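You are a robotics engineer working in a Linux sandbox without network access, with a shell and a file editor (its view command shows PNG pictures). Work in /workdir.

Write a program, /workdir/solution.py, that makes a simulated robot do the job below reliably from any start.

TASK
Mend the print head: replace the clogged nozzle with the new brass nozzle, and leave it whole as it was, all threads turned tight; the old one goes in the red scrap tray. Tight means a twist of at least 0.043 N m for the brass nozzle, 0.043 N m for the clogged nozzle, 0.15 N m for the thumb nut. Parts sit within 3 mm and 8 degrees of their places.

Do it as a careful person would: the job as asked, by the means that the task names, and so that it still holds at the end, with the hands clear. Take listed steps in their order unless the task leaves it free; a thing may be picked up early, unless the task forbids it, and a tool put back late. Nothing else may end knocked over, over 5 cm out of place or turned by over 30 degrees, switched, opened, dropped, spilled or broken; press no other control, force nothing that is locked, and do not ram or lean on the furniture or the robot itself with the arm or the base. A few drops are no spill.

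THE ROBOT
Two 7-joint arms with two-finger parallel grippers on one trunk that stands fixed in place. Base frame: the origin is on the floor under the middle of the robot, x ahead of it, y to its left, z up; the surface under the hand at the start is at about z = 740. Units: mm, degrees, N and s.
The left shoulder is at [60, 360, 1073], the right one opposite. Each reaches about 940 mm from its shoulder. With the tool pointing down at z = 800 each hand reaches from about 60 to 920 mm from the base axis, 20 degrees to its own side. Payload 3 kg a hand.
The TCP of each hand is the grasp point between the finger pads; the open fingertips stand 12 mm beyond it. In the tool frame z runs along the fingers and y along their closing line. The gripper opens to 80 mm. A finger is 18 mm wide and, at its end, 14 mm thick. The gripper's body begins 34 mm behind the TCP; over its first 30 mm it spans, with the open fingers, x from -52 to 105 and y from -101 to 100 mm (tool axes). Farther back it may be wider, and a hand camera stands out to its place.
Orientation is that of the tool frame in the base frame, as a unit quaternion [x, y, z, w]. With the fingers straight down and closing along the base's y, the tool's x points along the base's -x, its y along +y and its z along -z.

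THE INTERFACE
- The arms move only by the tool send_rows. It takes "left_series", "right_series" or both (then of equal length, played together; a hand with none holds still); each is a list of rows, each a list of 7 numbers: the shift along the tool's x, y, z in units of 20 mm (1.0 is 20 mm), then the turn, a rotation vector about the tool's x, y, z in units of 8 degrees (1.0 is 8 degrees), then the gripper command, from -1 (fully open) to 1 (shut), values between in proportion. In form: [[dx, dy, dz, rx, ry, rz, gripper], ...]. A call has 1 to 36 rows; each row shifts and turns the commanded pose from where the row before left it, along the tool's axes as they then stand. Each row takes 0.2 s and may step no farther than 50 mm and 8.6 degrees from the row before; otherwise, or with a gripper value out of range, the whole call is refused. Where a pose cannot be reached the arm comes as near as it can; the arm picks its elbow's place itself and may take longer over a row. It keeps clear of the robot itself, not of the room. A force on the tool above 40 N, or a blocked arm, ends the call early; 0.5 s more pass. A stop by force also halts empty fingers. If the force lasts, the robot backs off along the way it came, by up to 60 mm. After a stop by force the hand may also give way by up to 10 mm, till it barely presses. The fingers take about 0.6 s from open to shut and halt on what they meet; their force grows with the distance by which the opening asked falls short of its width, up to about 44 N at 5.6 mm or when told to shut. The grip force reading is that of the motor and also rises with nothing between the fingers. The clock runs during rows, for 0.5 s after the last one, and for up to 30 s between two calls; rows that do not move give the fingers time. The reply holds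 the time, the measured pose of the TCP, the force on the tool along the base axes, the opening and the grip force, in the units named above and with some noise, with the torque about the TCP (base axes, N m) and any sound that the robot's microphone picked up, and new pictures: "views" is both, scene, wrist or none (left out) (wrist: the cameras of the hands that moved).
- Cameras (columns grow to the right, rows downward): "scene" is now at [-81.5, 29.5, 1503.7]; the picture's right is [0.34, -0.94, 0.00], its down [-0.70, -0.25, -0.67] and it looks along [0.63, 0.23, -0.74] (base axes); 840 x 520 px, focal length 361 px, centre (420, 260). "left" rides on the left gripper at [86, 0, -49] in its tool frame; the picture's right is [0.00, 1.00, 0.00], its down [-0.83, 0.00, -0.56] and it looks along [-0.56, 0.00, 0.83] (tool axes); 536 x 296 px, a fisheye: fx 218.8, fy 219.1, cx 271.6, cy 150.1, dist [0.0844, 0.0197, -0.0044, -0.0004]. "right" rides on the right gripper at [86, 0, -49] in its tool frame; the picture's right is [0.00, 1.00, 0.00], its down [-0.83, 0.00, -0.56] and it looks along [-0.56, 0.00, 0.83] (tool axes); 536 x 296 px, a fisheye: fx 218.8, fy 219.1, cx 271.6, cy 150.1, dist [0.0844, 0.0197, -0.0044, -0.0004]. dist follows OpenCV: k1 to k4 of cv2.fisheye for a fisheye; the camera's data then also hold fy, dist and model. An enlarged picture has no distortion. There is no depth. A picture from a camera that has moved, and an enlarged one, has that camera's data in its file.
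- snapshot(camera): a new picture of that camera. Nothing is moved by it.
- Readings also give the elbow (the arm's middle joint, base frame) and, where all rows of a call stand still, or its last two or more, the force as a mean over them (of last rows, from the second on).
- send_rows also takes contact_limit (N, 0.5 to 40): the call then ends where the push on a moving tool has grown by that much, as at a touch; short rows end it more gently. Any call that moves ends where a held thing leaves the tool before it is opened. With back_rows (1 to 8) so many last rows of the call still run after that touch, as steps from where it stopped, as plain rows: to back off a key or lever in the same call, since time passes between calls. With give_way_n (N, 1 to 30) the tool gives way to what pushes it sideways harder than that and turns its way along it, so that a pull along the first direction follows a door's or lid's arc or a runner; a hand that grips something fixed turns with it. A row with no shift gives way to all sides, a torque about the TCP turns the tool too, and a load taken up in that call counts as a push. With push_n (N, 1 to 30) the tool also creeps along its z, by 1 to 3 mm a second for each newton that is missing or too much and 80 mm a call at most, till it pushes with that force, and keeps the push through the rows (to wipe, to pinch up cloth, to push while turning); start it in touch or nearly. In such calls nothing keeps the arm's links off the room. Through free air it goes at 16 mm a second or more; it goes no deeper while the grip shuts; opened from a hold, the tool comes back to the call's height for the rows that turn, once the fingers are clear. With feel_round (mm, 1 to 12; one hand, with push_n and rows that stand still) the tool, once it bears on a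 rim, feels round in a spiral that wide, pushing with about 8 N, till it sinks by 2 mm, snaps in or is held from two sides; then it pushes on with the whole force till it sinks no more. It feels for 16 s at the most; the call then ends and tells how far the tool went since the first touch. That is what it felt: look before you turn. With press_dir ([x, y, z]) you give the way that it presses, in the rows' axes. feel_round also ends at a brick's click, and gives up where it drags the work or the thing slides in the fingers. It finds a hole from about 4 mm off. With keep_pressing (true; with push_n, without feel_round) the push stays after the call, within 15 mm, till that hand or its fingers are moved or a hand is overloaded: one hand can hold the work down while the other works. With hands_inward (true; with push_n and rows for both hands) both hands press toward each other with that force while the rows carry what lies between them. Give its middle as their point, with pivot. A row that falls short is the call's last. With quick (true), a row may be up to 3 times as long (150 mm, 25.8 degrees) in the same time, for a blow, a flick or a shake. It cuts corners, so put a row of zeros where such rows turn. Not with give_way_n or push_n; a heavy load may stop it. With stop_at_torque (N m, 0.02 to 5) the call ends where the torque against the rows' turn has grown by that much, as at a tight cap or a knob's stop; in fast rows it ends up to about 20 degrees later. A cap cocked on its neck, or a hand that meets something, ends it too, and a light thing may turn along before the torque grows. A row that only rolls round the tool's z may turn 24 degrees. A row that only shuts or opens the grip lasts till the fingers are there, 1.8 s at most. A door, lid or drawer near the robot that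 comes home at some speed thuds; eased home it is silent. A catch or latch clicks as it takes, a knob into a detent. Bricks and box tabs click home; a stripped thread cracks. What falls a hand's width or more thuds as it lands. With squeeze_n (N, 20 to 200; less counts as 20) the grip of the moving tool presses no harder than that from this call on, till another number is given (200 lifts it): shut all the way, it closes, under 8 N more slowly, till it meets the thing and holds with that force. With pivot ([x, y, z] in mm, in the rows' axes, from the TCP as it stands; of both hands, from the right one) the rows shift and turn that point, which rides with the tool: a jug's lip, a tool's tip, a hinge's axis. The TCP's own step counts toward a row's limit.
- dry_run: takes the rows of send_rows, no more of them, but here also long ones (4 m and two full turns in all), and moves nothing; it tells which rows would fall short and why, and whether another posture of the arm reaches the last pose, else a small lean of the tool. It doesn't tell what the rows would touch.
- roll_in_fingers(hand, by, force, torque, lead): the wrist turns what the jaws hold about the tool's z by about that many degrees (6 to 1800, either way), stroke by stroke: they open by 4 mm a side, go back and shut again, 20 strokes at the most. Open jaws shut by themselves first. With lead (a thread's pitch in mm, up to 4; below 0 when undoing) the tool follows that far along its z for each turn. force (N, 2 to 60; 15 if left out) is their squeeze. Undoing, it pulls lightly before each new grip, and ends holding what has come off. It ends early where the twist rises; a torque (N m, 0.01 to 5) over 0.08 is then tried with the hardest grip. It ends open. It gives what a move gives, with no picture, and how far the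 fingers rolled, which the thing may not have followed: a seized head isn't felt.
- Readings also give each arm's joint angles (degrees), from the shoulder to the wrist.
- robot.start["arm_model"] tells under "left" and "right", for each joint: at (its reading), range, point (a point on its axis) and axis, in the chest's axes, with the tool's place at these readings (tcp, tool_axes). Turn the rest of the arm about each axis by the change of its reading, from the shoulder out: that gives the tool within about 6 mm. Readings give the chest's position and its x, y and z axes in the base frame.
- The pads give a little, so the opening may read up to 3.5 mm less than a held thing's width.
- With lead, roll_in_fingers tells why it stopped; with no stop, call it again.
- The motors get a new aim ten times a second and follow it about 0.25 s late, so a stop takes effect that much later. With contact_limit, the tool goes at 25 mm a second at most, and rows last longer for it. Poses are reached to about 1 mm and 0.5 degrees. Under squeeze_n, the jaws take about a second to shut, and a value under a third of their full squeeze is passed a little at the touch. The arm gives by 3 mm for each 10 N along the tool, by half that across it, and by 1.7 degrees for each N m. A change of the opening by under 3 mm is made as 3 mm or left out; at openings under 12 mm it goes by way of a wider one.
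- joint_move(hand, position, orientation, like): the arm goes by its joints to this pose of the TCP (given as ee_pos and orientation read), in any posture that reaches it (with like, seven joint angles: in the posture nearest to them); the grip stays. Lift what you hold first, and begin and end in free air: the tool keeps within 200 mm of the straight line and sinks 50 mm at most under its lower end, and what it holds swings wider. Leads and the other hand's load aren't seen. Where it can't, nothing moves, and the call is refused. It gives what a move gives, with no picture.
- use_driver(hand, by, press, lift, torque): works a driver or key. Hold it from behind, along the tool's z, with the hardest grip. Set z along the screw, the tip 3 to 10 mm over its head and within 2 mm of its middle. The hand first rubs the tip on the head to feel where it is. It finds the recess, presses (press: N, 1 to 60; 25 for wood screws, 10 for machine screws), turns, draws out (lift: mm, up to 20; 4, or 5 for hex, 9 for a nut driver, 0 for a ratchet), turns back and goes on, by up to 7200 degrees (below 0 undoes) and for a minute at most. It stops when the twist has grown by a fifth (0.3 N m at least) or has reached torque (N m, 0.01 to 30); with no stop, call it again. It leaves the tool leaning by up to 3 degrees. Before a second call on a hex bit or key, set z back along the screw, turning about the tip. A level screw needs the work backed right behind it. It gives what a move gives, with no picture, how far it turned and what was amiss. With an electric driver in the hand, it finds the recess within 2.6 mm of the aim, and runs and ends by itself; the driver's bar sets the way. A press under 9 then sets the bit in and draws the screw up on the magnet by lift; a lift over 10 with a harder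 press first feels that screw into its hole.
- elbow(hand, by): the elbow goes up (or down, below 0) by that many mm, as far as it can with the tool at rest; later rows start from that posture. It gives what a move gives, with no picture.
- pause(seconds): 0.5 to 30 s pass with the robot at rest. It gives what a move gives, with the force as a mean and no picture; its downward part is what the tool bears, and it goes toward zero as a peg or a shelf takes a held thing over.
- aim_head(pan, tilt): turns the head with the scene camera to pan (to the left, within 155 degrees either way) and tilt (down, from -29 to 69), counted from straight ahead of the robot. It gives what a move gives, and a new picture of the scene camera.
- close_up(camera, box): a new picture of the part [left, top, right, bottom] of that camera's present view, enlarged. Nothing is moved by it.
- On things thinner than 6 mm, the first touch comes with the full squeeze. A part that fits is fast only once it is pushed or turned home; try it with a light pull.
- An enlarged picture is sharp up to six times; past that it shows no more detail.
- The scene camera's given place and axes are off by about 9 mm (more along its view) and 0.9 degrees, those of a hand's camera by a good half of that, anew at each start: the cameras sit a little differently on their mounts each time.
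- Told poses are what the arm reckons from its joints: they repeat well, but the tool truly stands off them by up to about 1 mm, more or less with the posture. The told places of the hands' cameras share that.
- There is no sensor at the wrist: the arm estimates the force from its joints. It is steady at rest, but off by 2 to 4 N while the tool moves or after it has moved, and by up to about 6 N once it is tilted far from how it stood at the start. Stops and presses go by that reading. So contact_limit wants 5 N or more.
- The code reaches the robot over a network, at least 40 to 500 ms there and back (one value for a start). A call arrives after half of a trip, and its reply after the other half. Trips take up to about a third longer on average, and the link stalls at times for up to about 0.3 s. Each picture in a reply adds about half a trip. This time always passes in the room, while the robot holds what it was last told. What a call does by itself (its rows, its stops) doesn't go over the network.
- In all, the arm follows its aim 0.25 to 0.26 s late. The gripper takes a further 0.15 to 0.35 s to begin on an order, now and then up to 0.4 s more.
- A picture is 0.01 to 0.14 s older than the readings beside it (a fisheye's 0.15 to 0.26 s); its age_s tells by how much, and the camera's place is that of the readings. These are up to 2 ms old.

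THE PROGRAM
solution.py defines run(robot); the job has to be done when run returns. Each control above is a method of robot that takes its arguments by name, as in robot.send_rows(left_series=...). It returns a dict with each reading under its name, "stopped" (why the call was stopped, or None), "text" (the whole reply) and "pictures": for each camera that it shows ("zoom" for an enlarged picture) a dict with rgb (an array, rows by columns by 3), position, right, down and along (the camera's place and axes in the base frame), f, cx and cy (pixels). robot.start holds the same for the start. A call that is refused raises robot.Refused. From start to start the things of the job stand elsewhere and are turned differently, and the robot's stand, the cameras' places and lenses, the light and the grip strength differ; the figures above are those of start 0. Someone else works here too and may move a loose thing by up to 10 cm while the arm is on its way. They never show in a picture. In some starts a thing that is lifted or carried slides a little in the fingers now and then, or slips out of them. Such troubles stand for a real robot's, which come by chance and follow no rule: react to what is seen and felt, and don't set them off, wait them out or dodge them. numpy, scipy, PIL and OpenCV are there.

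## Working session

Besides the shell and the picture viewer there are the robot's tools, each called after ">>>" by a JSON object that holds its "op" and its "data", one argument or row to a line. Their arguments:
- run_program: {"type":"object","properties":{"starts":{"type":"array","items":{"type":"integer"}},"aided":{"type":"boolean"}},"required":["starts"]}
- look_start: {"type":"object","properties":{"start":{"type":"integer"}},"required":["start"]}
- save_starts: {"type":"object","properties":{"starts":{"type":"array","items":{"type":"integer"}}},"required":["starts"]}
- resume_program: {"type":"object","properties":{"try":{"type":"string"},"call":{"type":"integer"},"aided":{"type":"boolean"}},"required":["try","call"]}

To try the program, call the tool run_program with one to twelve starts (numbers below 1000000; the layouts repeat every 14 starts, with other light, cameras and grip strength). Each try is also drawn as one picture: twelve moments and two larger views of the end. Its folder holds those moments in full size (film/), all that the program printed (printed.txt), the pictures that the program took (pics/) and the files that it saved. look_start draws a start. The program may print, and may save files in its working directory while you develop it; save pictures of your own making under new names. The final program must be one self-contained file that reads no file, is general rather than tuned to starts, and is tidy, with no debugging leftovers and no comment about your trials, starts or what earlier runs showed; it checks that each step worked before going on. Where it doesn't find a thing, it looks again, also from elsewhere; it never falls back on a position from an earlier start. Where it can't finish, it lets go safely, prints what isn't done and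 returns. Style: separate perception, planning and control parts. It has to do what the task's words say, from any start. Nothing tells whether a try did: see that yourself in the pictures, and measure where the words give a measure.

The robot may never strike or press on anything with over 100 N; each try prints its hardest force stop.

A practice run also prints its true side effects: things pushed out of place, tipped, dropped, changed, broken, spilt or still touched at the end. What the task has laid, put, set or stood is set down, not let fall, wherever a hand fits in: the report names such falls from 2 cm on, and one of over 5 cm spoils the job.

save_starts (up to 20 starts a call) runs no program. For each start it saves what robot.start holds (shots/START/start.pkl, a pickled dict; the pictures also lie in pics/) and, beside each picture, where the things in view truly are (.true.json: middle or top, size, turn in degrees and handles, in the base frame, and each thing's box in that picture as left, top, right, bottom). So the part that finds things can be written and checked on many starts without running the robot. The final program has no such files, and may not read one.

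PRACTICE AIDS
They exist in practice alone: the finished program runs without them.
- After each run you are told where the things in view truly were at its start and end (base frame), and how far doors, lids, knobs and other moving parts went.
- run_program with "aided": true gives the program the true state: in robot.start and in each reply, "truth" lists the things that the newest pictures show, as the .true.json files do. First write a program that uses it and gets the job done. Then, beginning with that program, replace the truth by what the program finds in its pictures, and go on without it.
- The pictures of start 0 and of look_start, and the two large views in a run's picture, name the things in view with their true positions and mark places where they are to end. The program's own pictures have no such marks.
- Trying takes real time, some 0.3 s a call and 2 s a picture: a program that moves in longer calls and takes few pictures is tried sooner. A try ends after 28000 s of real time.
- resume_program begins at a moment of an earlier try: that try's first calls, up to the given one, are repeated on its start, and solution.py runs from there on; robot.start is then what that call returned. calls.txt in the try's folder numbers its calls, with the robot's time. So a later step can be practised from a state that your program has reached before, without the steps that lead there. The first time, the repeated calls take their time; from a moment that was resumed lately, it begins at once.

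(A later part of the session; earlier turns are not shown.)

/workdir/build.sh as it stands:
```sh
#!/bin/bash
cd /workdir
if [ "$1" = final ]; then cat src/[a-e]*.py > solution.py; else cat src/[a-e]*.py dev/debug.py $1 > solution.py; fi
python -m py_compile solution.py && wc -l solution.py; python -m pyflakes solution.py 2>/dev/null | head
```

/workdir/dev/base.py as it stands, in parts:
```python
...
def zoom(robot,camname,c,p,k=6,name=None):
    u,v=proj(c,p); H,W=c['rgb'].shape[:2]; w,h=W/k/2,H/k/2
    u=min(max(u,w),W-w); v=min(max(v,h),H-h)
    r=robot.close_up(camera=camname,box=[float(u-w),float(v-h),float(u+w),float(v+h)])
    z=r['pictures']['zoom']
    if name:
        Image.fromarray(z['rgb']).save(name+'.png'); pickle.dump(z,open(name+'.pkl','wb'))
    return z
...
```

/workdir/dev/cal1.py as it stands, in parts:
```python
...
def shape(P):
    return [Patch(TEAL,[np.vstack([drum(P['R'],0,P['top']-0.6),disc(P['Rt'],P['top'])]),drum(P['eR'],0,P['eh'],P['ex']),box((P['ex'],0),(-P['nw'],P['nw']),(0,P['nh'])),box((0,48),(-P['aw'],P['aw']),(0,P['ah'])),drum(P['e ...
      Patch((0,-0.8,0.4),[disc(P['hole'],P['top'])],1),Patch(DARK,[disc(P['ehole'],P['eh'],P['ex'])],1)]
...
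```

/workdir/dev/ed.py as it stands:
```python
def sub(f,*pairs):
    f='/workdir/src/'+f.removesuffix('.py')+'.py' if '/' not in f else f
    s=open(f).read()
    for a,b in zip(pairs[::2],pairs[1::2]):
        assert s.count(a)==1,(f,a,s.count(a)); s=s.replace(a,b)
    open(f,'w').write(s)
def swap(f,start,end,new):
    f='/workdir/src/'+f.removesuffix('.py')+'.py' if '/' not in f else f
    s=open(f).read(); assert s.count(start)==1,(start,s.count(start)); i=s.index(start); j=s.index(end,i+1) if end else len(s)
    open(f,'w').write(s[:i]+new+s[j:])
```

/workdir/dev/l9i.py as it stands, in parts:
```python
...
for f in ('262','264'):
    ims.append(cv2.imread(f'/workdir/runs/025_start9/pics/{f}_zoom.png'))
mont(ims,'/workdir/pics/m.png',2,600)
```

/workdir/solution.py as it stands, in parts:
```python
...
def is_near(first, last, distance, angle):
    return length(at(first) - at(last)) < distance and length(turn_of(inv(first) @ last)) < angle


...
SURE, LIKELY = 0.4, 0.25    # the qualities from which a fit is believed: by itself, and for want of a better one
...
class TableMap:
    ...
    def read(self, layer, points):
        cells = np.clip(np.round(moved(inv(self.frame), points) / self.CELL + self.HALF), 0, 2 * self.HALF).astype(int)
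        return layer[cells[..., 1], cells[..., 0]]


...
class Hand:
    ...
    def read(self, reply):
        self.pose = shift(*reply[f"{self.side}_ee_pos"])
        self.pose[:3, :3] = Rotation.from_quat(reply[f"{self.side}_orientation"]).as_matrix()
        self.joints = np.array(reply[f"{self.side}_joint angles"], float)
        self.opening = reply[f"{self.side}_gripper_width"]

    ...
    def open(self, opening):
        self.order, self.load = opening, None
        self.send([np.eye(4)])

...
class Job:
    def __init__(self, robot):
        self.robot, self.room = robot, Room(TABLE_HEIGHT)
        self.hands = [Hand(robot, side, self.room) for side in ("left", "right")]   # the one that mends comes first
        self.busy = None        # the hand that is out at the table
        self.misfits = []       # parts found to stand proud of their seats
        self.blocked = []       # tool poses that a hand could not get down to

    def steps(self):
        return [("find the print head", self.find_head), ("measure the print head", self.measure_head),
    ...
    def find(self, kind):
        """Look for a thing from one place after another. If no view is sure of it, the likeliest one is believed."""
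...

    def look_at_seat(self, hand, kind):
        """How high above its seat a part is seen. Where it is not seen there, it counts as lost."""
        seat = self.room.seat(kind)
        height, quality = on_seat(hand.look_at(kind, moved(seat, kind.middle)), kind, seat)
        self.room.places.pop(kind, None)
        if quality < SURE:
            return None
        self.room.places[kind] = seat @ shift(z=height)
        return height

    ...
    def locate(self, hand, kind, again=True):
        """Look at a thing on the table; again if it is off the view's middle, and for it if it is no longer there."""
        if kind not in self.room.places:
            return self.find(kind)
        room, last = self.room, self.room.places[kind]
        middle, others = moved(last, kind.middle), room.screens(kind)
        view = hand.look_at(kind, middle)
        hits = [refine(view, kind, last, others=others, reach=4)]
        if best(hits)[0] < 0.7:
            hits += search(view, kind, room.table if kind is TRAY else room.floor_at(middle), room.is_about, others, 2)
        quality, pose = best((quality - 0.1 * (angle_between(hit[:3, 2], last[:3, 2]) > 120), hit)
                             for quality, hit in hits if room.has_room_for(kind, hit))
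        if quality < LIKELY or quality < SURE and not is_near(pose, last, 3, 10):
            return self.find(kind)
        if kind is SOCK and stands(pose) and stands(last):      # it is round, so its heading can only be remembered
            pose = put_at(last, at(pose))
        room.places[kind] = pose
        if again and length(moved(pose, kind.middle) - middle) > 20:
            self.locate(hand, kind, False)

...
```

```bash
cd /workdir && sed -n 1,384p src/b_percep.py
```

```text
# ======================================================================================================================
# PERCEPTION: shapes are fitted to the colour edges of pictures
# ======================================================================================================================

def camera_pose(picture):
    pose = np.eye(4)
    pose[:3] = np.array([picture[key] for key in ("right", "down", "along", "position")]).T
    return pose


def zoom_box(picture, point, zoom):
    """The part of a camera's plain picture to enlarge, round a point given in the camera's frame."""
    off_axis = np.arctan2(length(point[:2]), point[2])
    if "dist" in picture:
        radius = off_axis * np.polyval([*picture["dist"][::-1], 1], off_axis ** 2)
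    else:
        radius = np.tan(min(off_axis, 1.4))
    pixel = (picture["cx"], picture["cy"]) + picture["f"] * radius * point[:2] / max(length(point[:2]), 1e-6)
    size = np.array(picture["rgb"].shape[1::-1])
    half = size / zoom / 2
    pixel = np.clip(pixel, half, size - half)
    return np.r_[pixel - half, pixel + half].tolist()


class View:
    """An undistorted picture and where it was taken from. A hand's view also knows its tool and jaws."""

    def __init__(self, picture, tool=None, opening=None, mount=np.zeros(6)):
        self.rgb = picture["rgb"]
        self.tones = cv2.GaussianBlur(np.log(self.rgb.astype(np.float32) + 14), (0, 0), 0.8)
        self.size = np.array(self.rgb.shape[1::-1])
        self.focal, self.centre = picture["f"], np.array([picture["cx"], picture["cy"]])
        self.told = camera_pose(picture)
        if tool is not None:
            self.told[:3, 3] = moved(tool, CAMERA_ON_TOOL)
        self.tool, self.opening = tool, opening
        self.eye = self.eye_for(mount)

    def eye_for(self, mount):
        """The camera's pose, given its error of shift and turn along the tool's axes."""
        pivot = put_at(np.eye(4) if self.tool is None else self.tool, at(self.told))
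        return pivot @ nudge(mount) @ inv(pivot) @ self.told

    def pixels(self, points):
        """The pixels of points given in the camera's frame."""
        return self.centre + self.focal * points[..., :2] / np.maximum(points[..., 2:], 1)

    def project(self, points):
        return self.pixels(moved(inv(self.eye), points))

    def on_level(self, pixel, z):
        ray = self.eye[:3, :3] @ np.r_[(pixel - self.centre) / self.focal, 1]
        return at(self.eye) + ray * (z - self.eye[2, 3]) / min(ray[2], -1e-3)

    def shows(self, pixels, margin=0):
        return np.all((pixels >= margin) & (pixels <= self.size - 1 - margin), axis=-1)

    def mask(self, pieces):
        """The pixels covered by convex pieces given in the camera's frame."""
        mask = np.zeros(self.rgb.shape[:2], np.uint8)
        for piece in pieces:
            hull = cv2.convexHull(np.clip(self.pixels(piece), -2e4, 2e4).astype(np.float32))
            cv2.fillConvexPoly(mask, np.round(hull * 8).astype(np.int32), 1, shift=3)
        return mask

    def hidden(self, others=()):
        """The pixels covered by the camera's own hand and by other pieces, given in the base frame."""
        own = [] if self.tool is None else [moved(self.tool, piece) for piece in hand_pieces(self.opening)]
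        return self.mask([moved(inv(self.eye), piece) for piece in [*own, *others]])


def sample(image, pixels):
    pixels = np.asarray(pixels, np.float32)
    grid = pixels.reshape(len(pixels), -1, 2)
    values = cv2.remap(image, grid[..., 0], grid[..., 1], cv2.INTER_LINEAR, borderMode=cv2.BORDER_REPLICATE)
    return values.reshape(pixels.shape[:-1] + image.shape[2:])


def outline(view, shape, seen, hidden, spacing=4):
    """Points on the visible outline of a shape whose pose in the camera's frame is seen; their normals and cues;
    and which of them belong to flat marks."""
    found, in_front = [np.zeros((0, 9))], np.zeros_like(hidden)
    for patch in shape:
        if patch.facing * (inv(seen)[2, 3] - patch.pieces[0][0, 2]) < 0.2 * abs(patch.facing) * length(at(seen)):
            continue
        pieces = [moved(seen, piece) for piece in patch.pieces]
        inside = view.mask(pieces)
        if not patch.facing:
            inside = in_front = inside | in_front
        for local, piece in zip(patch.pieces, pieces):
            pixels = view.pixels(piece)
            hull = cv2.convexHull(pixels.astype(np.float32), returnPoints=False)[:, 0]
            sides = pixels[np.roll(hull, -1)] - pixels[hull]
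            spans = np.linalg.norm(sides, axis=1) + 1e-6
            ends = np.cumsum(spans)
            along = np.arange(0, ends[-1], max(spacing, ends[-1] / 400))
            side = np.searchsorted(ends, along)
            share = 1 - (ends[side] - along) / spans[side]
            points = local[hull[side]] + share[:, None] * (local[np.roll(hull, -1)[side]] - local[hull[side]])
            normals = sides[side, ::-1] * (1, -1) / spans[side, None]
            here = view.pixels(moved(seen, points))
            keep = view.shows(here, 5) & (sample(inside, here + 2 * normals) == 0)
            keep &= (sample(hidden, here + 3 * normals) == 0) & (sample(hidden, here - 3 * normals) == 0)
            found.append(np.c_[points, normals, np.tile((*patch.colour.cue, patch.facing), (len(points), 1))][keep])
    found = np.vstack(found)
    return found[:, :3], found[:, 3:5], found[:, 5:8], found[:, 8] != 0


def edge_offsets(view, pixels, normals, cues, reach):
    """How far along each normal the cue falls most steeply, and how steeply."""
    steps = np.arange(-reach - 2, reach + 2.1, 0.5)
    levels = np.einsum("nmc,nc->nm", sample(view.tones, pixels[:, None] + steps[:, None] * normals[:, None]), cues)
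    fall, steps = levels[:, :-4] - levels[:, 4:], steps[2:-2]
    favoured = np.sqrt(np.maximum(fall, 0)) * np.exp(-0.5 * (steps / reach) ** 2)
    favoured[:, 1:-1] *= (fall[:, 1:-1] >= fall[:, :-2]) & (fall[:, 1:-1] >= fall[:, 2:])
    best, rows = favoured[:, 1:-1].argmax(axis=1) + 1, np.arange(len(pixels))
    before, peak, after = (fall[rows, best + k] for k in (-1, 0, 1))
    fine = np.clip(0.25 * (after - before) / np.maximum(2 * peak - before - after, 1e-6), -0.25, 0.25)
    return steps[best] + fine, np.where(favoured[rows, best] > 0, peak, 0)


@dataclass
class Sight:
    """A shape in a view; seen(parameters) gives the shape's pose in the camera's frame."""
    view: View
    shape: list
    seen: object
    hidden: np.ndarray


@dataclass
class Match:
    """The outline of a sight, and the edges next to it."""
    sight: Sight
    points: np.ndarray
    normals: np.ndarray
    marks: np.ndarray
    goals: np.ndarray       # where each edge lies along its normal
    trusts: np.ndarray

    @classmethod
    def of(cls, sight, values, reach):
        points, normals, cues, marks = outline(sight.view, sight.shape, sight.seen(values), sight.hidden)
        if len(points) < 12:
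            return cls(sight, points[:0], normals[:0], marks[:0], np.zeros(0), np.zeros(0))
        pixels = sight.view.pixels(moved(sight.seen(values), points))
        offsets, steepness = edge_offsets(sight.view, pixels, normals, cues, reach)
        return cls(sight, points, normals, marks, np.sum(pixels * normals, axis=1) + offsets,
                   np.clip((steepness - 0.04) / 0.12, 0, 1))

    def misses(self, values):
        pixels = self.sight.view.pixels(moved(self.sight.seen(values), self.points))
        return np.sum(pixels * self.normals, axis=1) - self.goals

    def share(self, values):
        """How much of the outline lies on edges. The marks, which tell top from bottom, have a fixed part in that."""
        hits = (np.abs(self.misses(values)) < 1.6) & (self.trusts > 0.25)
        marks = hits[self.marks].mean() if self.marks.any() else 1
        return hits[~self.marks].sum() / max(np.sum(~self.marks), 12) * (0.65 + 0.35 * marks)


def fit(sights, spreads, start=None, reaches=(14, 9, 5, 3, 3)):
    """The parameters, each near zero within its spread, that lay the outlines on edges; and each sight's share."""
    spreads = np.asarray(spreads, float)
    free = np.flatnonzero(spreads)
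    values = np.zeros(len(spreads)) if start is None else np.array(start, float)
    for reach in reaches:
        matches = [Match.of(sight, values, reach) for sight in sights]
        base, *nearby = (np.concatenate([match.misses(trial) for match in matches])
                         for trial in (values, *values + 0.02 * np.eye(len(values))[free]))
        slopes, trusts = (np.array(nearby) - base).T / 0.02, np.concatenate([match.trusts for match in matches])
        step = np.zeros(len(free))
        for scale in np.geomspace(reach, max(0.7, reach / 6), 6):
            weights = trusts / (1 + ((base + slopes @ step) / scale) ** 2) ** 2 / 4
            normal = slopes.T @ (weights[:, None] * slopes) + np.diag(spreads[free] ** -2)
            step = -np.linalg.solve(normal, slopes.T @ (weights * base) + values[free] / spreads[free] ** 2)
        values[free] += step
    return values, np.array([match.share(values) for match in matches])


def slide(view, shape, seen, hidden, reach):
    """Slide the shape across the picture, by up to reach pixels, to where its outline meets the most edges."""
    points, normals, cues, _ = outline(view, shape, seen, hidden)
    if len(points) < 12:
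        return 0.0, seen
    points, normals, cues = (part[::1 + len(points) // 90] for part in (points, normals, cues))
    stride = max(1.5, reach / 12)
    steps = np.arange(-reach, reach + 0.1, stride)
    shifts = np.array(list(itertools.product(steps, steps)))
    pixels, across = view.pixels(moved(seen, points))[:, None] + shifts, 1.3 * stride * normals[:, None]
    fall = sample(view.tones, pixels - across) - sample(view.tones, pixels + across)
    scores = np.clip(np.einsum("nmc,nc->nm", fall, cues), -0.1, 0.35).mean(axis=0)
    depth = moved(seen, points)[:, 2].mean()
    return scores.max(), shift(*shifts[scores.argmax()] * depth / view.focal) @ seen


def rim(mask, width):
    """The pixels just outside a mask."""
    return cv2.dilate(mask, np.ones((2 * width + 1,) * 2)) > cv2.dilate(mask, np.ones((3, 3)))


def colour_match(view, shape, seen, hidden):
    """From 0 to 1: whether the shape's solid patches have their colours, and the first one's ends at its outline.

    A patch that mirrors has no colour of its own; it only has to differ from what is beside it."""
    masks = [view.mask([moved(seen, piece) for piece in patch.pieces]) for patch in shape if not patch.facing]
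    width = int(0.1 * np.sqrt(masks[0].sum())) + 2

    def share(test, region):
        tones = view.tones[region & (hidden == 0)]
        return test(tones).mean() if len(tones) > 8 else 0.5

    corners = view.pixels(moved(seen, np.vstack(shape[0].pieces)))
    in_sight = view.shows(corners).mean() * np.sum(masks[0] > hidden) / max(masks[0].sum(), 1)
    match = min(1, in_sight / 0.3) * min(1, 1.3 - 1.3 * share(shape[0].colour.covers, rim(masks[0], width)))
    in_front = np.zeros_like(hidden)
    for patch, mask in zip(shape, masks):
        test = patch.colour.covers
        if patch.colour.mirrors:
            test = partial(stand_out, view.tones[rim(mask, width) > (in_front | hidden)])
        match *= min(1, share(test, mask > in_front) / 0.5)
        in_front |= mask
    return match


def stand_out(ground, tones):
    """Which tones are unlike those of the ground."""
    if len(ground) < 8:
        return np.ones(len(tones))
    ground = ground[::1 + len(ground) // 60]
    return np.quantile(np.linalg.norm(tones[:, None] - ground, axis=2), 0.1, axis=1) > 0.2


SURE, LIKELY = 0.4, 0.25    # the qualities from which a fit is believed: by itself, and for want of a better one
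MOUNT_SPREAD = (7, 5, 7, 0.35, 0.35, 0.35)
ON_TABLE = (15, 15, 0.3, 0.2, 0.2, 20)


def refine(view, kind, pose, spreads=ON_TABLE, others=(), axes=np.eye(4), reach=3.0):
    """Fit a pose that is right to about reach mm. The spreads are along the given axes. Returns quality and pose."""
    pivot = put_at(axes, moved(pose, kind.middle))
    seen = inv(view.eye) @ pivot
    sight = Sight(view, kind.shape, lambda step: seen @ nudge(step) @ inv(pivot) @ pose @ turn(z=step[6]),
                  view.hidden(others))
    spreads = (*spreads, max(kind.spins) * lies(pose))      # a thing on its side may have rolled
    first = int(np.clip(reach * view.focal / max(seen[2, 3], 1), 4, 40))
    step, shares = fit([sight], spreads, reaches=np.geomspace(first, 3, 5).round().tolist() + [3])
    quality = shares[0] * colour_match(view, kind.shape, sight.seen(step), sight.hidden)
    return quality, view.eye @ sight.seen(step)


def best(hits):
    """The best of some (quality, result)s; of none, one of no quality."""
    return max(hits, key=lambda hit: hit[0], default=(0.0, None))


def blobs(view, kind, level, hidden):
    """Pixels that stand out in the kind's colour at the kind's size, the plainest first."""
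    distance = length(view.on_level(view.size / 2, level) - at(view.eye))
    size = kind.radius * view.focal / min(distance, 1500)
    shrink = max(1.0, size / 6)
    coloured = (kind.shape[0].colour.covers(view.tones) & (hidden == 0)).astype(np.float32)
    coloured = cv2.resize(coloured, None, fx=1 / shrink, fy=1 / shrink, interpolation=cv2.INTER_AREA)
    near, wide = (cv2.GaussianBlur(coloured, (0, 0), share * size / shrink, borderType=cv2.BORDER_CONSTANT)
                  for share in (0.6, 1.6))
    contrast = near - wide
    peaks = np.argwhere((contrast >= cv2.dilate(contrast, np.ones((7, 7)))) & (contrast > 0.1))
    return (peaks[np.argsort(-contrast[tuple(peaks.T)]), ::-1] + 0.5) * shrink - 0.5


def search(view, kind, table, allowed=lambda point: True, others=(), tries=5):
    """Where a thing rests in the view: a list of (quality, pose), the best first."""
    hidden, found = view.hidden(others), []
    level = table + moved(kind.rests[0][0], kind.middle)[2]
    pixels = [pixel for pixel in blobs(view, kind, level, hidden)[:60] if allowed(view.on_level(pixel, level))]
    for pixel in pixels[:tries]:
        for rest, yaws in kind.rests:
            height = table + moved(rest, kind.middle)[2]
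            spot = view.on_level(pixel, height)
            reach = 0.5 * kind.radius * view.focal / length(spot - at(view.eye))
            guesses = []
            for yaw in yaws:
                pose = turn(z=azimuth(spot - at(view.eye)) + yaw) @ rest
                pose = shift(*(spot - moved(pose, kind.middle))) @ pose
                score, seen = slide(view, kind.shape, inv(view.eye) @ pose, hidden, reach)
                there = view.on_level(view.pixels(moved(seen, kind.middle)), height)
                guesses.append((score, shift(*(there - spot)) @ pose))
            guesses = [guess for _, guess in sorted(guesses, key=lambda guess: -guess[0])]
            reversed_ones = [guess for guess in guesses[2:] if not is_near(guess, guesses[0], np.inf, 130)]
            for guess in guesses[:2] + reversed_ones[:1]:
                quality, pose = refine(view, kind, guess, others=others, reach=0.25 * kind.radius)
                if 0.05 < quality < 0.6:
                    quality, pose = best(refine(view, kind, pose @ turn(z=spin), others=others, reach=0.2 * kind.radius)
                                         for spin in kind.spins)
                found.append((quality, pose))
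    return sorted(found, key=lambda hit: -hit[0])


def without_steel(kind):
    return replace(kind, shape=[patch for patch in kind.shape if patch.colour is not STEEL])


def in_hand(view, kind, held):
    """The pose of a held thing in the tool's frame, and whether it is seen to sit at the angle it was taken at.

    One camera can hardly tell a shift along its ray, so the pose is kept unless the thing has plainly slid or swung.
    A nozzle's shank may blend in with what is behind it; it only serves to tell which way round the nozzle is."""
    jaws = view.tool @ np.diag([1, min(1, view.opening / (2 * kind.radius)) if kind is SOCK else 1, 1, 1])
    middle = moved(held, kind.middle)

    def fitted(look, slides=(0, 5, -5), swings=(0,), give=0):
        spreads = (0.1 * give, 0.5, 3, 0.5, 3 * give, {NUT: 8, DUCT: 3}.get(kind, 0.7))
        guesses = [shift(*middle) @ nudge((0, 0, slid, 0, swung, 0)) @ shift(*-middle) @ held @ turn(z=spin)
                   for slid, swung, spin in itertools.product(slides, swings, kind.spins)]
        quality, pose = best(refine(view, look, jaws @ guess, spreads, axes=view.tool, reach=4) for guess in guesses)
        pose = inv(jaws) @ pose
        return quality, put_at(turn(*turn_of(pose)), at(pose))

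    quality, pose = fitted(without_steel(kind), (0,))
    if quality < 0.6:
        quality, pose = best([(quality + 0.1, pose), fitted(without_steel(kind), (5, -5))])
    rival, bar = best([]), quality + 0.15
    if kind in NOZZLES:
        rival, bar = fitted(kind, swings=(180,)), fitted(kind)[0]
    elif quality < 0.55 or kind is DUCT:
        rival = fitted(kind, swings=(0, 12, -12, 25, -25, 180), give=1)
    if rival[0] > max(SURE, bar) and angle_between(rival[1][:3, 2], held[:3, 2]) > 4:
        return rival[1], False
    if quality < SURE:
        return held, False
    slid = (moved(pose, kind.middle) - middle)[2]
    return shift(z=-slid * (abs(slid) < 1.5)) @ pose, True


def on_seat(view, kind, seat):
    """How far above its seat a part is, and the quality. A nozzle's steel shank is out of sight there."""
    spreads = (0.4, 0.4, 3, 0.4, 0.4, 15 * (kind is NUT) + 0.5)
    quality, pose = best(refine(view, without_steel(kind), seat @ shift(z=height) @ turn(z=yaw), spreads)
                         for height in np.arange(0, kind.entry + 1, 3) for yaw in kind.spins)
    return (inv(seat) @ pose)[2, 3], quality


def calibrate_on_pads(view):
    """The error of a hand camera's mount, from where it sees the finger pads; and how well they fit."""
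    sight = pad_sight(view)
    middle = moved(inv(view.told), at(view.tool))
    results = []
    for depth in range(-30, 31, 5):
        seen = shift(*middle * depth / length(middle)) @ inv(view.told) @ view.tool
        seen = slide(view, sight.shape, seen, sight.hidden, 0.15 * view.focal)[1]
        start = np.r_[at(inv(seen)) - CAMERA_ON_TOOL, 0, 0, 0]
        mount, shares = fit([sight], MOUNT_SPREAD, start)
        results.append((shares[0], mount))
    return best(results)[::-1]


def pad_sight(view):
    return Sight(view, [Patch(DARK, pad_pieces(view.opening))],
                 lambda values: inv(view.eye_for(values[:6])) @ view.tool, np.zeros(view.rgb.shape[:2], np.uint8))


def calibrate_on_head(pad_view, views, mount, head):
    """The mount's error, the print head's pose and the nut's yaw on it, from views all round; and the worst fit."""
    def sights(values):
        result = [pad_sight(pad_view)]
        nut = [moved(head @ nudge(values[6:12]) @ NUT.seat, drum(13.5, 0, 17.5))]
        for view in views:
            def seen(values, view=view):
                return inv(view.eye_for(values[:6])) @ head @ nudge(values[6:12])

            view.eye = view.eye_for(values[:6])
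            result += [Sight(view, DUCT.shape, lambda v, seen=seen: seen(v) @ DUCT.seat, view.hidden(nut)),
                       Sight(view, NUT.shape, lambda v, seen=seen: seen(v) @ NUT.seat @ turn(z=v[12]), view.hidden())]
        return result

    spreads = (*MOUNT_SPREAD, 10, 10, 10, 0, 0, 5, 30)
    values = np.r_[mount, np.zeros(7)]
    values = fit(sights(values), spreads, values, reaches=(30, 20, 12, 8))[0]
    results = [fit(sights(values), spreads, np.r_[values[:12], yaw], reaches=(6, 4, 3, 3)) for yaw in NUT.spins]
    values, shares = max(results, key=lambda result: result[1].sum())
    return values[:6], head @ nudge(values[6:12]), values[12], np.median(shares[1::2])
```

```bash
cd /workdir && awk '$1>=279 && $1<=287' runs/052_start154/trace.txt | sed -E 's/ +/ /g' | grep -v choose | cut -c1-220; grep -h "on_seat pic[0-9]* sock" runs/0{43,48,52}*/trace.txt | sed -E 's/.*-> \(([-0-9.]+) .*/\1/' | sort -n | tr '\n' ' '; grep -h "'push_n': 25" runs/0{42,43,48,52}*/trace.txt | grep -vc snap
```

```text
 279 823.0 . send l 1 [679.1 100.3 881.4] s120 l0 w 15.0 F [-0.8 0.5 0. ] 
 280 826.7 . send l 15 {'contact_limit': 6.0} [679.4 100.7 852.5] s120 l0 w 21.8 F [ 0.4 1.1 -1.1] [ 12 38 12 98 -11 45 -30] 
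 281 828.2 . send l 4 {'contact_limit': 6.0} [679.1 100.4 850.2] s120 l-0 w 21.8 F [ 0.7 -0.7 0.3] the force on the tool changed by as much as was asked; the {}
 281 828.2 = lower left [679.1 100.5 848.2]z[ 0 0 -100]y120 3 2 -> 1.95 
 281 828.2 = seat -> True 
 281 828.2 > fasten left sock
 282 830.3 . send l 8 {'push_n': 25, 'press_dir': '..'} [679.6 100.1 847. ] s120 l-1 w 21.8 F [-3.6 0.7 2.5] the force on the tool passed its limit at 40 N (the reading {'heard': 'snap'}
 283 832.2 . send l 6 {'push_n': 1, 'press_dir': '..'} [679.6 100.1 847. ] s120 l-1 w 21.8 F [-3.3 0. 1.4] 
 284 833.3 . send l 1 [680.3 100.2 846.9] s120 l-1 w 33.8 F [-0.5 0.4 0.7] 
 285 835.2 . send l 6 [679.9 100.4 878.3] s120 l-1 w 33.8 F [ 0.5 2.2 -1.2] 
 285 835.2 > inspect_seat left sock
 286 835.2 = on_seat pic287 sock [679.3 100.1 827.8]z[ 0 0 100]y90 -> (-0.39 0.76) 
 286 835.2 truth [680.0, 100.0, 840.0] yaw -94.0 tilt 0 
 286 835.2 = inspect_seat -> -0.39 
 286 835.2 > put_on duct
 286 835.2 > pick left duct .
 286 835.2 > descend left duct .
 287 839.5 . send l 15 [599.2 200. 787.6] s120 l-0 w 33.8 F [0.1 0.3 0. ] [ 6 31 10 123 -12 26 -35] 
-0.76 -0.74 -0.54 -0.46 -0.42 -0.39 -0.39 -0.39 -0.39 -0.35 -0.35 -0.33 -0.28 -0.20 -0.20 -0.17 -0.07 -0.07 -0.03 -0.03 -0.00 0.05 0.05 0.09 0.09 0.11 0.16 0.17 0.22 0.23 0.23 0.31 0.33 0.35 0.44 0.47 1.42 1.89 0
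```

```bash
cd /workdir && ./build.sh final && tail -4 solution.py && grep -n "pickle\|open(\|truth\|_log" solution.py | grep -v "hand.open\|self.open\|def open"; cp solution.py dev/final_v1.py
```

```text
1849 solution.py


def run(robot):
    Job(robot).run()
```

>>> {"op": "run_program", "data": {
  "starts": [200,201,202,203,204,205,206,207,208,209,210,211]
}}

```text
start 200: the program ran to its end; ended at 1196 s after 449 calls; force stops 0; side effects: none; picture: runs/053_start200/film.png
truly, at the start (base frame, mm): fan duct middle [730.0, 53.0, 846.0], turned -90.0 degrees; brass nozzle middle [798.0, -153.0, 746.0], turned -140.0 degrees; thumb nut middle [730.0, 98.0, 852.0], turned -90.0 degrees; red scrap tray top [851.0, -51.0, 744.0], turned -12.0 degrees
truly, at the end (base frame, mm): fan duct middle [730.0, 53.0, 846.0], turned -90.0 degrees; brass nozzle middle [730.0, 50.0, 839.0], turned -176.0 degrees; thumb nut middle [730.0, 98.0, 852.0], turned 42.0 degrees; clogged nozzle middle [820.0, -46.0, 751.0], turned -91.0 degrees; red scrap tray top [852.0, -51.0, 744.0], turned -12.0 degrees
Setback: the silicone sock has slipped out of the fingers
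The print head is mended.

start 201: the program ran to its end; ended at 1163 s after 371 calls; force stops 0; side effects: none; picture: runs/053_start201/film.png
truly, at the start (base frame, mm): fan duct middle [780.0, 53.0, 846.0], turned -90.0 degrees; brass nozzle middle [659.0, 108.0, 746.0], turned -82.0 degrees; thumb nut middle [780.0, 98.0, 852.0], turned -90.0 degrees; red scrap tray top [765.0, 280.0, 744.0], turned -105.0 degrees; red scrap tray middle [765.0, 280.0, 751.0], turned -105.0 degrees
truly, at the end (base frame, mm): fan duct middle [780.0, 53.0, 846.0], turned -90.0 degrees; brass nozzle middle [780.0, 50.0, 839.0], turned -162.0 degrees; thumb nut middle [780.0, 98.0, 852.0], turned 111.0 degrees; clogged nozzle middle [765.0, 281.0, 751.0], turned -180.0 degrees; red scrap tray top [765.0, 280.0, 744.0], turned -105.0 degrees
The print head is mended.

start 202: the program ran to its end; ended at 1288 s after 464 calls; force stops 0; side effects: none; picture: runs/053_start202/film.png
truly, at the start (base frame, mm): fan duct middle [680.0, 3.0, 846.0], turned -90.0 degrees; brass nozzle middle [614.0, -118.0, 746.0], turned -22.0 degrees; silicone sock middle [680.0, 0.0, 840.0], turned -90.0 degrees; thumb nut middle [680.0, 48.0, 852.0], turned -90.0 degrees; red scrap tray top [638.0, 150.0, 744.0], turned 29.0 degrees; red scrap tray middle [638.0, 150.0, 751.0], turned 29.0 degrees
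truly, at the end (base frame, mm): fan duct middle [680.0, 3.0, 846.0], turned -90.0 degrees; brass nozzle middle [680.0, 0.0, 839.0], turned 172.0 degrees; silicone sock middle [680.0, 0.0, 840.0], turned -89.0 degrees; thumb nut middle [680.0, 48.0, 852.0], turned -138.0 degrees; clogged nozzle middle [638.0, 150.0, 750.0], turned 61.0 degrees; red scrap tray top [637.0, 150.0, 744.0], turned 29.0 degrees
The print head is mended.

start 203: the program ran to its end; ended at 1269 s after 416 calls; force stops 0; side effects: none; picture: runs/053_start203/film.png
truly, at the start (base frame, mm): fan duct middle [680.0, 3.0, 846.0], turned -90.0 degrees; brass nozzle middle [652.0, -235.0, 746.0], turned 96.0 degrees; silicone sock middle [680.0, 0.0, 840.0], turned -90.0 degrees; thumb nut middle [680.0, 48.0, 852.0], turned -90.0 degrees; red scrap tray top [704.0, 260.0, 744.0], turned -89.0 degrees; red scrap tray middle [704.0, 260.0, 751.0], turned -89.0 degrees; leaflet middle [900.0, -25.0, 873.0], turned -89.0 degrees
truly, at the end (base frame, mm): fan duct middle [681.0, 3.0, 846.0], turned -90.0 degrees; brass nozzle middle [680.0, 0.0, 839.0], turned 166.0 degrees; silicone sock middle [680.0, 0.0, 840.0], turned -91.0 degrees; thumb nut middle [680.0, 48.0, 852.0], turned 16.0 degrees; clogged nozzle middle [708.0, 262.0, 751.0], turned 120.0 degrees; red scrap tray top [705.0, 259.0, 744.0], turned -89.0 degrees
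The print head is mended.

start 204: the program ran to its end; ended at 1237 s after 407 calls; force stops 0; side effects: none; picture: runs/053_start204/film.png
truly, at the start (base frame, mm): fan duct middle [680.0, 53.0, 846.0], turned -90.0 degrees; brass nozzle middle [597.0, -73.0, 746.0], turned 51.0 degrees; thumb nut middle [680.0, 98.0, 852.0], turned -90.0 degrees; red scrap tray top [717.0, 167.0, 744.0], turned 159.0 degrees; red scrap tray middle [717.0, 167.0, 751.0], turned 159.0 degrees
truly, at the end (base frame, mm): fan duct middle [680.0, 53.0, 846.0], turned -90.0 degrees; brass nozzle middle [680.0, 50.0, 839.0], turned -174.0 degrees; thumb nut middle [680.0, 98.0, 852.0], turned 51.0 degrees; clogged nozzle middle [713.0, 166.0, 751.0], turned 148.0 degrees; red scrap tray top [717.0, 167.0, 744.0], turned 159.0 degrees
The print head is mended.

start 205: the program ran to its end; ended at 1241 s after 437 calls; force stops 0; side effects: none; picture: runs/053_start205/film.png
truly, at the start (base frame, mm): fan duct middle [730.0, 53.0, 846.0], turned -90.0 degrees; thumb nut middle [730.0, 98.0, 852.0], turned -90.0 degrees; red scrap tray top [695.0, 276.0, 744.0], turned -83.0 degrees; red scrap tray middle [695.0, 276.0, 751.0], turned -83.0 degrees
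truly, at the end (base frame, mm): fan duct middle [730.0, 53.0, 846.0], turned -90.0 degrees; thumb nut middle [730.0, 98.0, 852.0], turned -17.0 degrees; clogged nozzle middle [696.0, 278.0, 751.0], turned -59.0 degrees; red scrap tray top [695.0, 276.0, 744.0], turned -83.0 degrees
The print head is mended.

start 206: the program ran to its end; ended at 1082 s after 420 calls; force stops 0; side effects: none; picture: runs/053_start206/film.png
truly, at the start (base frame, mm): fan duct middle [780.0, 103.0, 846.0], turned -90.0 degrees; brass nozzle middle [708.0, 26.0, 746.0], turned -45.0 degrees; thumb nut middle [780.0, 148.0, 852.0], turned -90.0 degrees; red scrap tray top [703.0, 294.0, 744.0], turned -81.0 degrees; red scrap tray middle [703.0, 294.0, 751.0], turned -81.0 degrees
truly, at the end (base frame, mm): fan duct middle [780.0, 103.0, 846.0], turned -90.0 degrees; brass nozzle middle [780.0, 100.0, 839.0], turned -161.0 degrees; thumb nut middle [780.0, 148.0, 852.0], turned -124.0 degrees; clogged nozzle middle [705.0, 296.0, 751.0], turned 119.0 degrees; red scrap tray top [703.0, 294.0, 744.0], turned -81.0 degrees
The print head is mended.

start 207: the program ran to its end; ended at 1127 s after 395 calls; force stops 0; side effects: none; picture: runs/053_start207/film.png
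truly, at the start (base frame, mm): fan duct middle [549.0, 412.0, 846.0], turned -45.0 degrees; brass nozzle middle [526.0, 311.0, 746.0], turned -77.0 degrees; thumb nut middle [518.0, 444.0, 852.0], turned -45.0 degrees; red scrap tray top [717.0, 367.0, 744.0], turned 0.0 degrees
truly, at the end (base frame, mm): fan duct middle [549.0, 412.0, 846.0], turned -45.0 degrees; brass nozzle middle [552.0, 410.0, 839.0], turned -33.0 degrees; silicone sock middle [552.0, 410.0, 840.0], turned -47.0 degrees; thumb nut middle [518.0, 444.0, 852.0], turned -65.0 degrees; clogged nozzle middle [716.0, 364.0, 751.0], turned 11.0 degrees; red scrap tray top [717.0, 367.0, 744.0], turned 0.0 degrees
The print head is mended.

start 208: the program ran to its end; ended at 1119 s after 425 calls; force stops 0; side effects: none; picture: runs/053_start208/film.png
truly, at the start (base frame, mm): fan duct middle [730.0, -47.0, 846.0], turned -90.0 degrees; brass nozzle middle [819.0, 24.0, 746.0], turned -93.0 degrees; thumb nut middle [730.0, -2.0, 852.0], turned -90.0 degrees; red scrap tray top [692.0, 146.0, 744.0], turned -67.0 degrees; red scrap tray middle [692.0, 146.0, 751.0], turned -67.0 degrees
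truly, at the end (base frame, mm): fan duct middle [730.0, -48.0, 846.0], turned -90.0 degrees; brass nozzle middle [730.0, -50.0, 839.0], turned -176.0 degrees; thumb nut middle [730.0, -2.0, 852.0], turned 111.0 degrees; clogged nozzle middle [699.0, 142.0, 751.0], turned -59.0 degrees; red scrap tray top [692.0, 146.0, 744.0], turned -67.0 degrees
The print head is mended.

start 209: the program ran to its end; ended at 1171 s after 418 calls; force stops 0; side effects: none; picture: runs/053_start209/film.png
truly, at the start (base frame, mm): fan duct middle [680.0, 3.0, 846.0], turned -90.0 degrees; brass nozzle middle [588.0, -166.0, 746.0], turned 137.0 degrees; thumb nut middle [680.0, 48.0, 852.0], turned -90.0 degrees; red scrap tray top [629.0, 159.0, 744.0], turned 44.0 degrees; red scrap tray middle [629.0, 159.0, 751.0], turned 44.0 degrees; leaflet middle [870.0, 63.0, 873.0], turned -101.0 degrees
truly, at the end (base frame, mm): fan duct middle [680.0, 3.0, 846.0], turned -90.0 degrees; brass nozzle middle [680.0, 0.0, 839.0], turned -169.0 degrees; thumb nut middle [680.0, 48.0, 852.0], turned 68.0 degrees; clogged nozzle middle [629.0, 159.0, 751.0], turned 120.0 degrees; red scrap tray top [629.0, 159.0, 744.0], turned 44.0 degrees
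Setback: the jaws have missed the thumb nut
The print head is mended.

start 210: the program ran to its end; ended at 1258 s after 412 calls; force stops 0; side effects: none; picture: runs/053_start210/film.png
truly, at the start (base frame, mm): fan duct middle [680.0, 103.0, 846.0], turned -90.0 degrees; brass nozzle middle [575.0, 117.0, 746.0], turned -143.0 degrees; thumb nut middle [680.0, 148.0, 852.0], turned -90.0 degrees; red scrap tray top [669.0, 293.0, 744.0], turned -59.0 degrees; red scrap tray middle [669.0, 293.0, 751.0], turned -59.0 degrees
truly, at the end (base frame, mm): fan duct middle [680.0, 103.0, 846.0], turned -90.0 degrees; brass nozzle middle [680.0, 100.0, 839.0], turned -101.0 degrees; thumb nut middle [680.0, 148.0, 852.0], turned 53.0 degrees; clogged nozzle middle [671.0, 289.0, 751.0], turned 118.0 degrees; red scrap tray top [669.0, 293.0, 744.0], turned -59.0 degrees
The print head is mended.

start 211: the program ran to its end; ended at 1471 s after 541 calls; force stops 0; side effects: none; picture: runs/053_start211/film.png
truly, at the start (base frame, mm): fan duct middle [680.0, 53.0, 846.0], turned -90.0 degrees; brass nozzle middle [580.0, -33.0, 746.0], turned -104.0 degrees; thumb nut middle [680.0, 98.0, 852.0], turned -90.0 degrees; red scrap tray top [746.0, 204.0, 744.0], turned 170.0 degrees
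truly, at the end (base frame, mm): fan duct middle [680.0, 53.0, 846.0], turned -90.0 degrees; brass nozzle middle [680.0, 50.0, 839.0], turned 110.0 degrees; thumb nut middle [680.0, 98.0, 852.0], turned 96.0 degrees; clogged nozzle middle [737.0, 209.0, 751.0], turned 58.0 degrees; red scrap tray top [747.0, 204.0, 744.0], turned 170.0 degrees
Setback: the thing keeps changing its place
The print head is mended.
```

View /workdir/runs/053_start205/film.png

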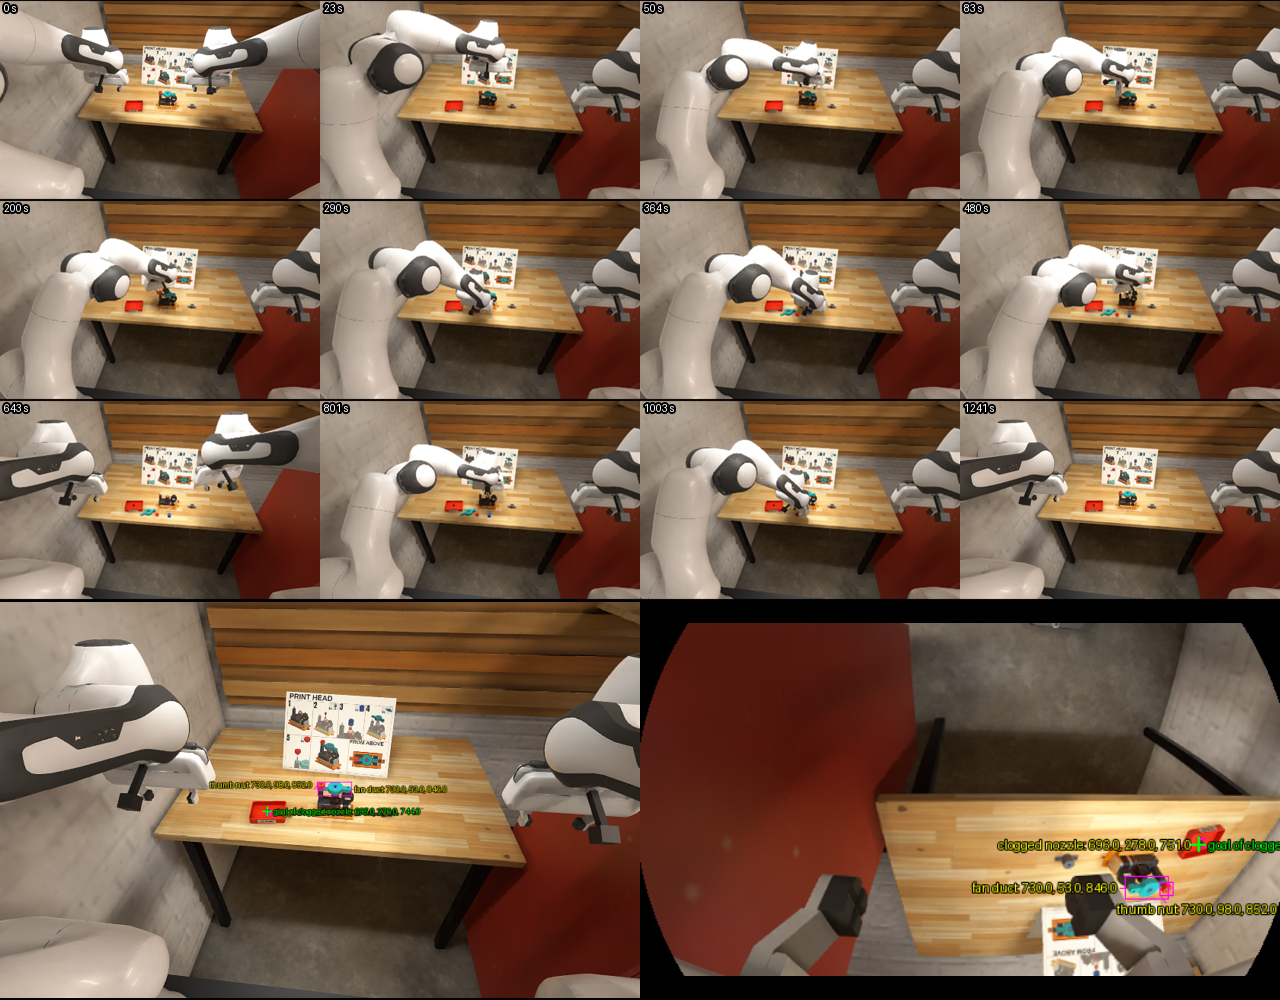

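```bash
cd /workdir && ls runs/053_start211 | head; ls runs/053_start211/pics | grep png | sed 's/_zoom.png//' | tr '\n' ' ' | cut -c1-900
```

```text
calls.txt
film
film.png
pics
printed.txt
solution.py
000_left.png 000_right.png 000_scene.png 003_scene.png 004 011 013 021 026 032 041 047 048 049 050 052 053 054 104 110 131 135 155 158 203 210 219 227 231 239 240 241 247 254 255 256 261 268 269 270 274 279 280 281 285 290 291 292 293 294 295 296 297 298 303 310 311 312 316 330 331 341 349 352 360 365 369 376 385 405 439 443 449 454 463 468 477 480 493 497 506 510 525 575 580 581 
```

```bash
cd /workdir && cat > dev/ends.py <<'E'
import glob,cv2,sys,numpy as np
ims=[]
for r in sorted(glob.glob(f'/workdir/runs/{sys.argv[1]}_*')):
    fs=sorted(glob.glob(r+'/pics/*zoom.png')); row=[]
    for f in (fs[-3],fs[-1]):
        im=cv2.imread(f); h,w=im.shape[:2]; row.append(cv2.resize(im[:,(w-h)//2:(w+h)//2],(160,160),interpolation=cv2.INTER_AREA))
    im=np.hstack(row); cv2.putText(im,r.split('start')[1],(3,18),0,0.6,(255,255,0),2); ims.append(im)
while len(ims)%4: ims.append(ims[0]*0)
cv2.imwrite('/workdir/pics/ends.png',np.vstack([np.hstack(ims[i:i+4]) for i in range(0,len(ims),4)]))
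E
python dev/ends.py 053; python - <<'E'
import glob,cv2,numpy as np
ims=[]
for n in (219,227,231,239,240,241,247,254,255,256,261,268,269,270,274,279,280,281,285,290,291,292,298,303,310,311,312,316,330,331):
    im=cv2.resize(cv2.imread(f'/workdir/runs/053_start211/pics/{n}_zoom.png'),(256,141),interpolation=cv2.INTER_AREA); cv2.putText(im,str(n),(3,18),0,0.6,(255,255,0),2); ims.append(im)
cv2.imwrite('/workdir/pics/m.png',np.vstack([np.hstack(ims[i:i+5]) for i in range(0,30,5)]))
E
```

```text
(no output)
```

View /workdir/pics/ends.png

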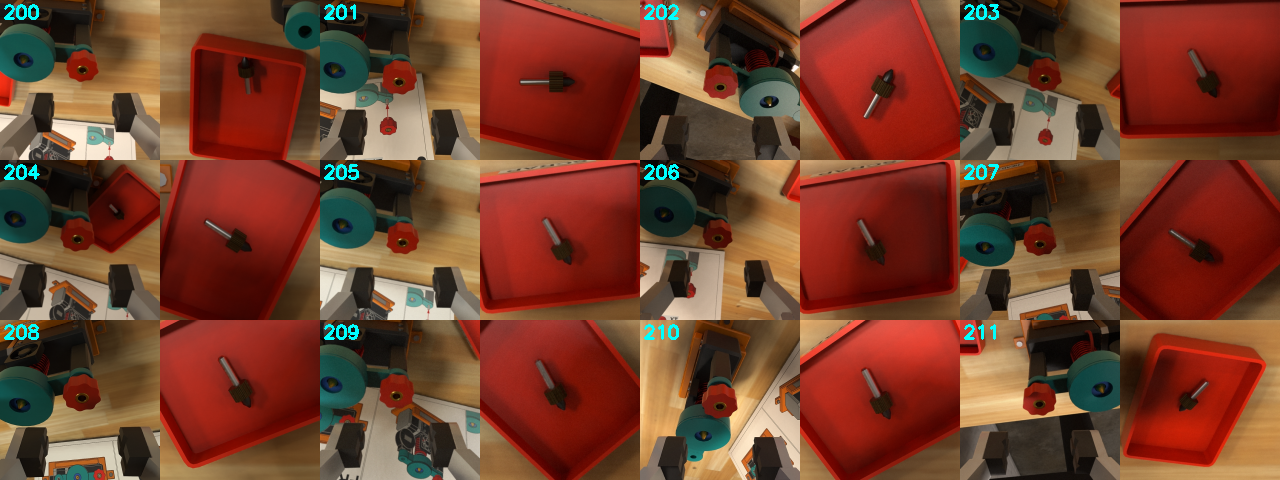

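View /workdir/pics/m.png

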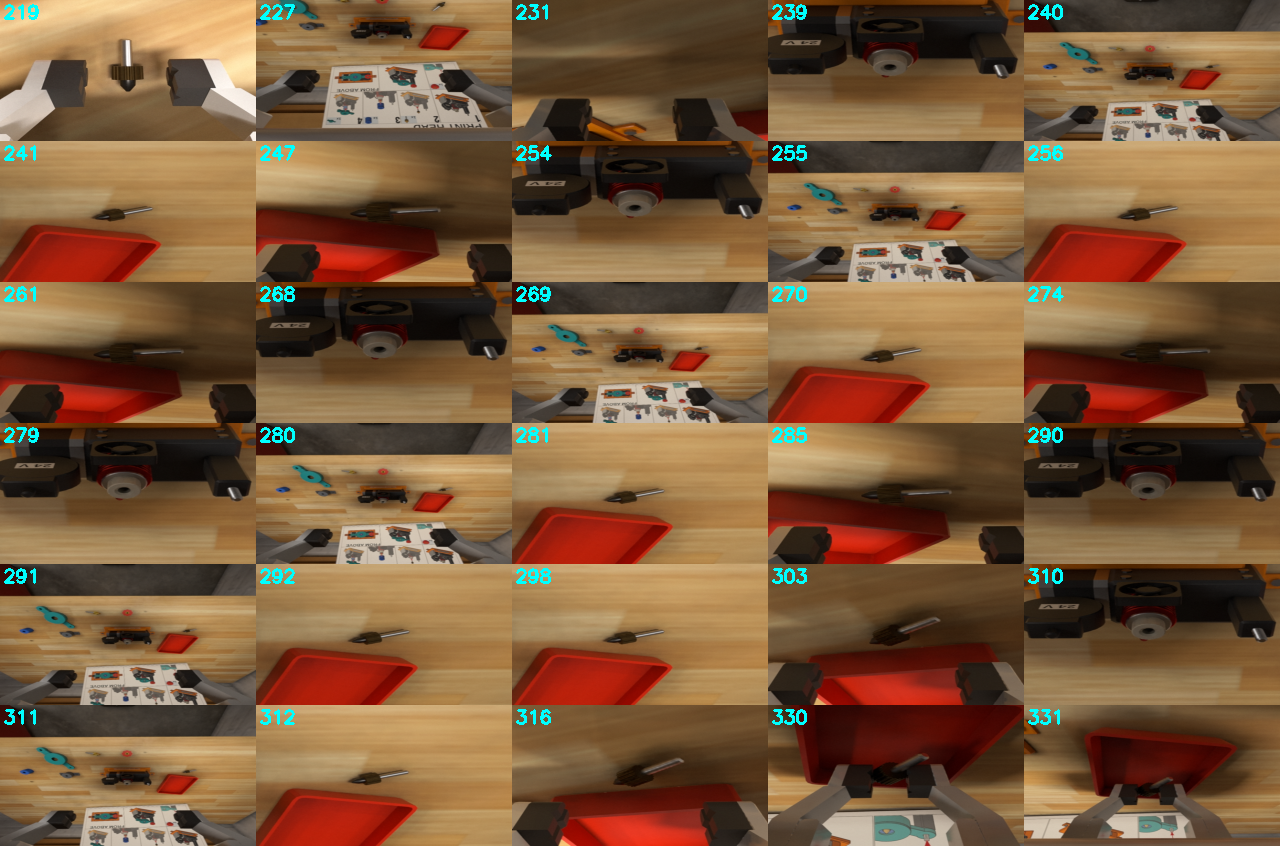

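```bash
cd /workdir && python - <<'E'
exec(open('dev/ed.py').read())
sub('e_job','''        self.blocked = []       # tool poses that a hand could not get down to
''','''        self.blocked = []       # tool poses that a hand could not get down to
        self.shaded = None      # the pose of a thing that did not show from close by, but proved to be there
''','''        if quality < LIKELY or quality < SURE and not is_near(pose, last, 3, 10):
            return self.find(kind)
''','''        if quality < LIKELY or quality < SURE and not is_near(pose, last, 3, 10):
            return self.find_again(kind)
''','''    def look_at_seat(self''','''    def find_again(self, kind):
        """Look for a thing that does not show in its place, unless that has just been done and it was there."""
        last, shaded, self.shaded = self.room.places[kind], self.shaded, None
        if last is not shaded:
            self.find(kind)
            if is_near(self.room.places[kind], last, 6, 20):
                self.shaded = self.room.places[kind]

    def look_at_seat(self''')
E
./build.sh; awk 'length>120{print FILENAME": "FNR}' src/*.py; grep -c base64 solution.py
```

```text
1967 solution.py
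0
```

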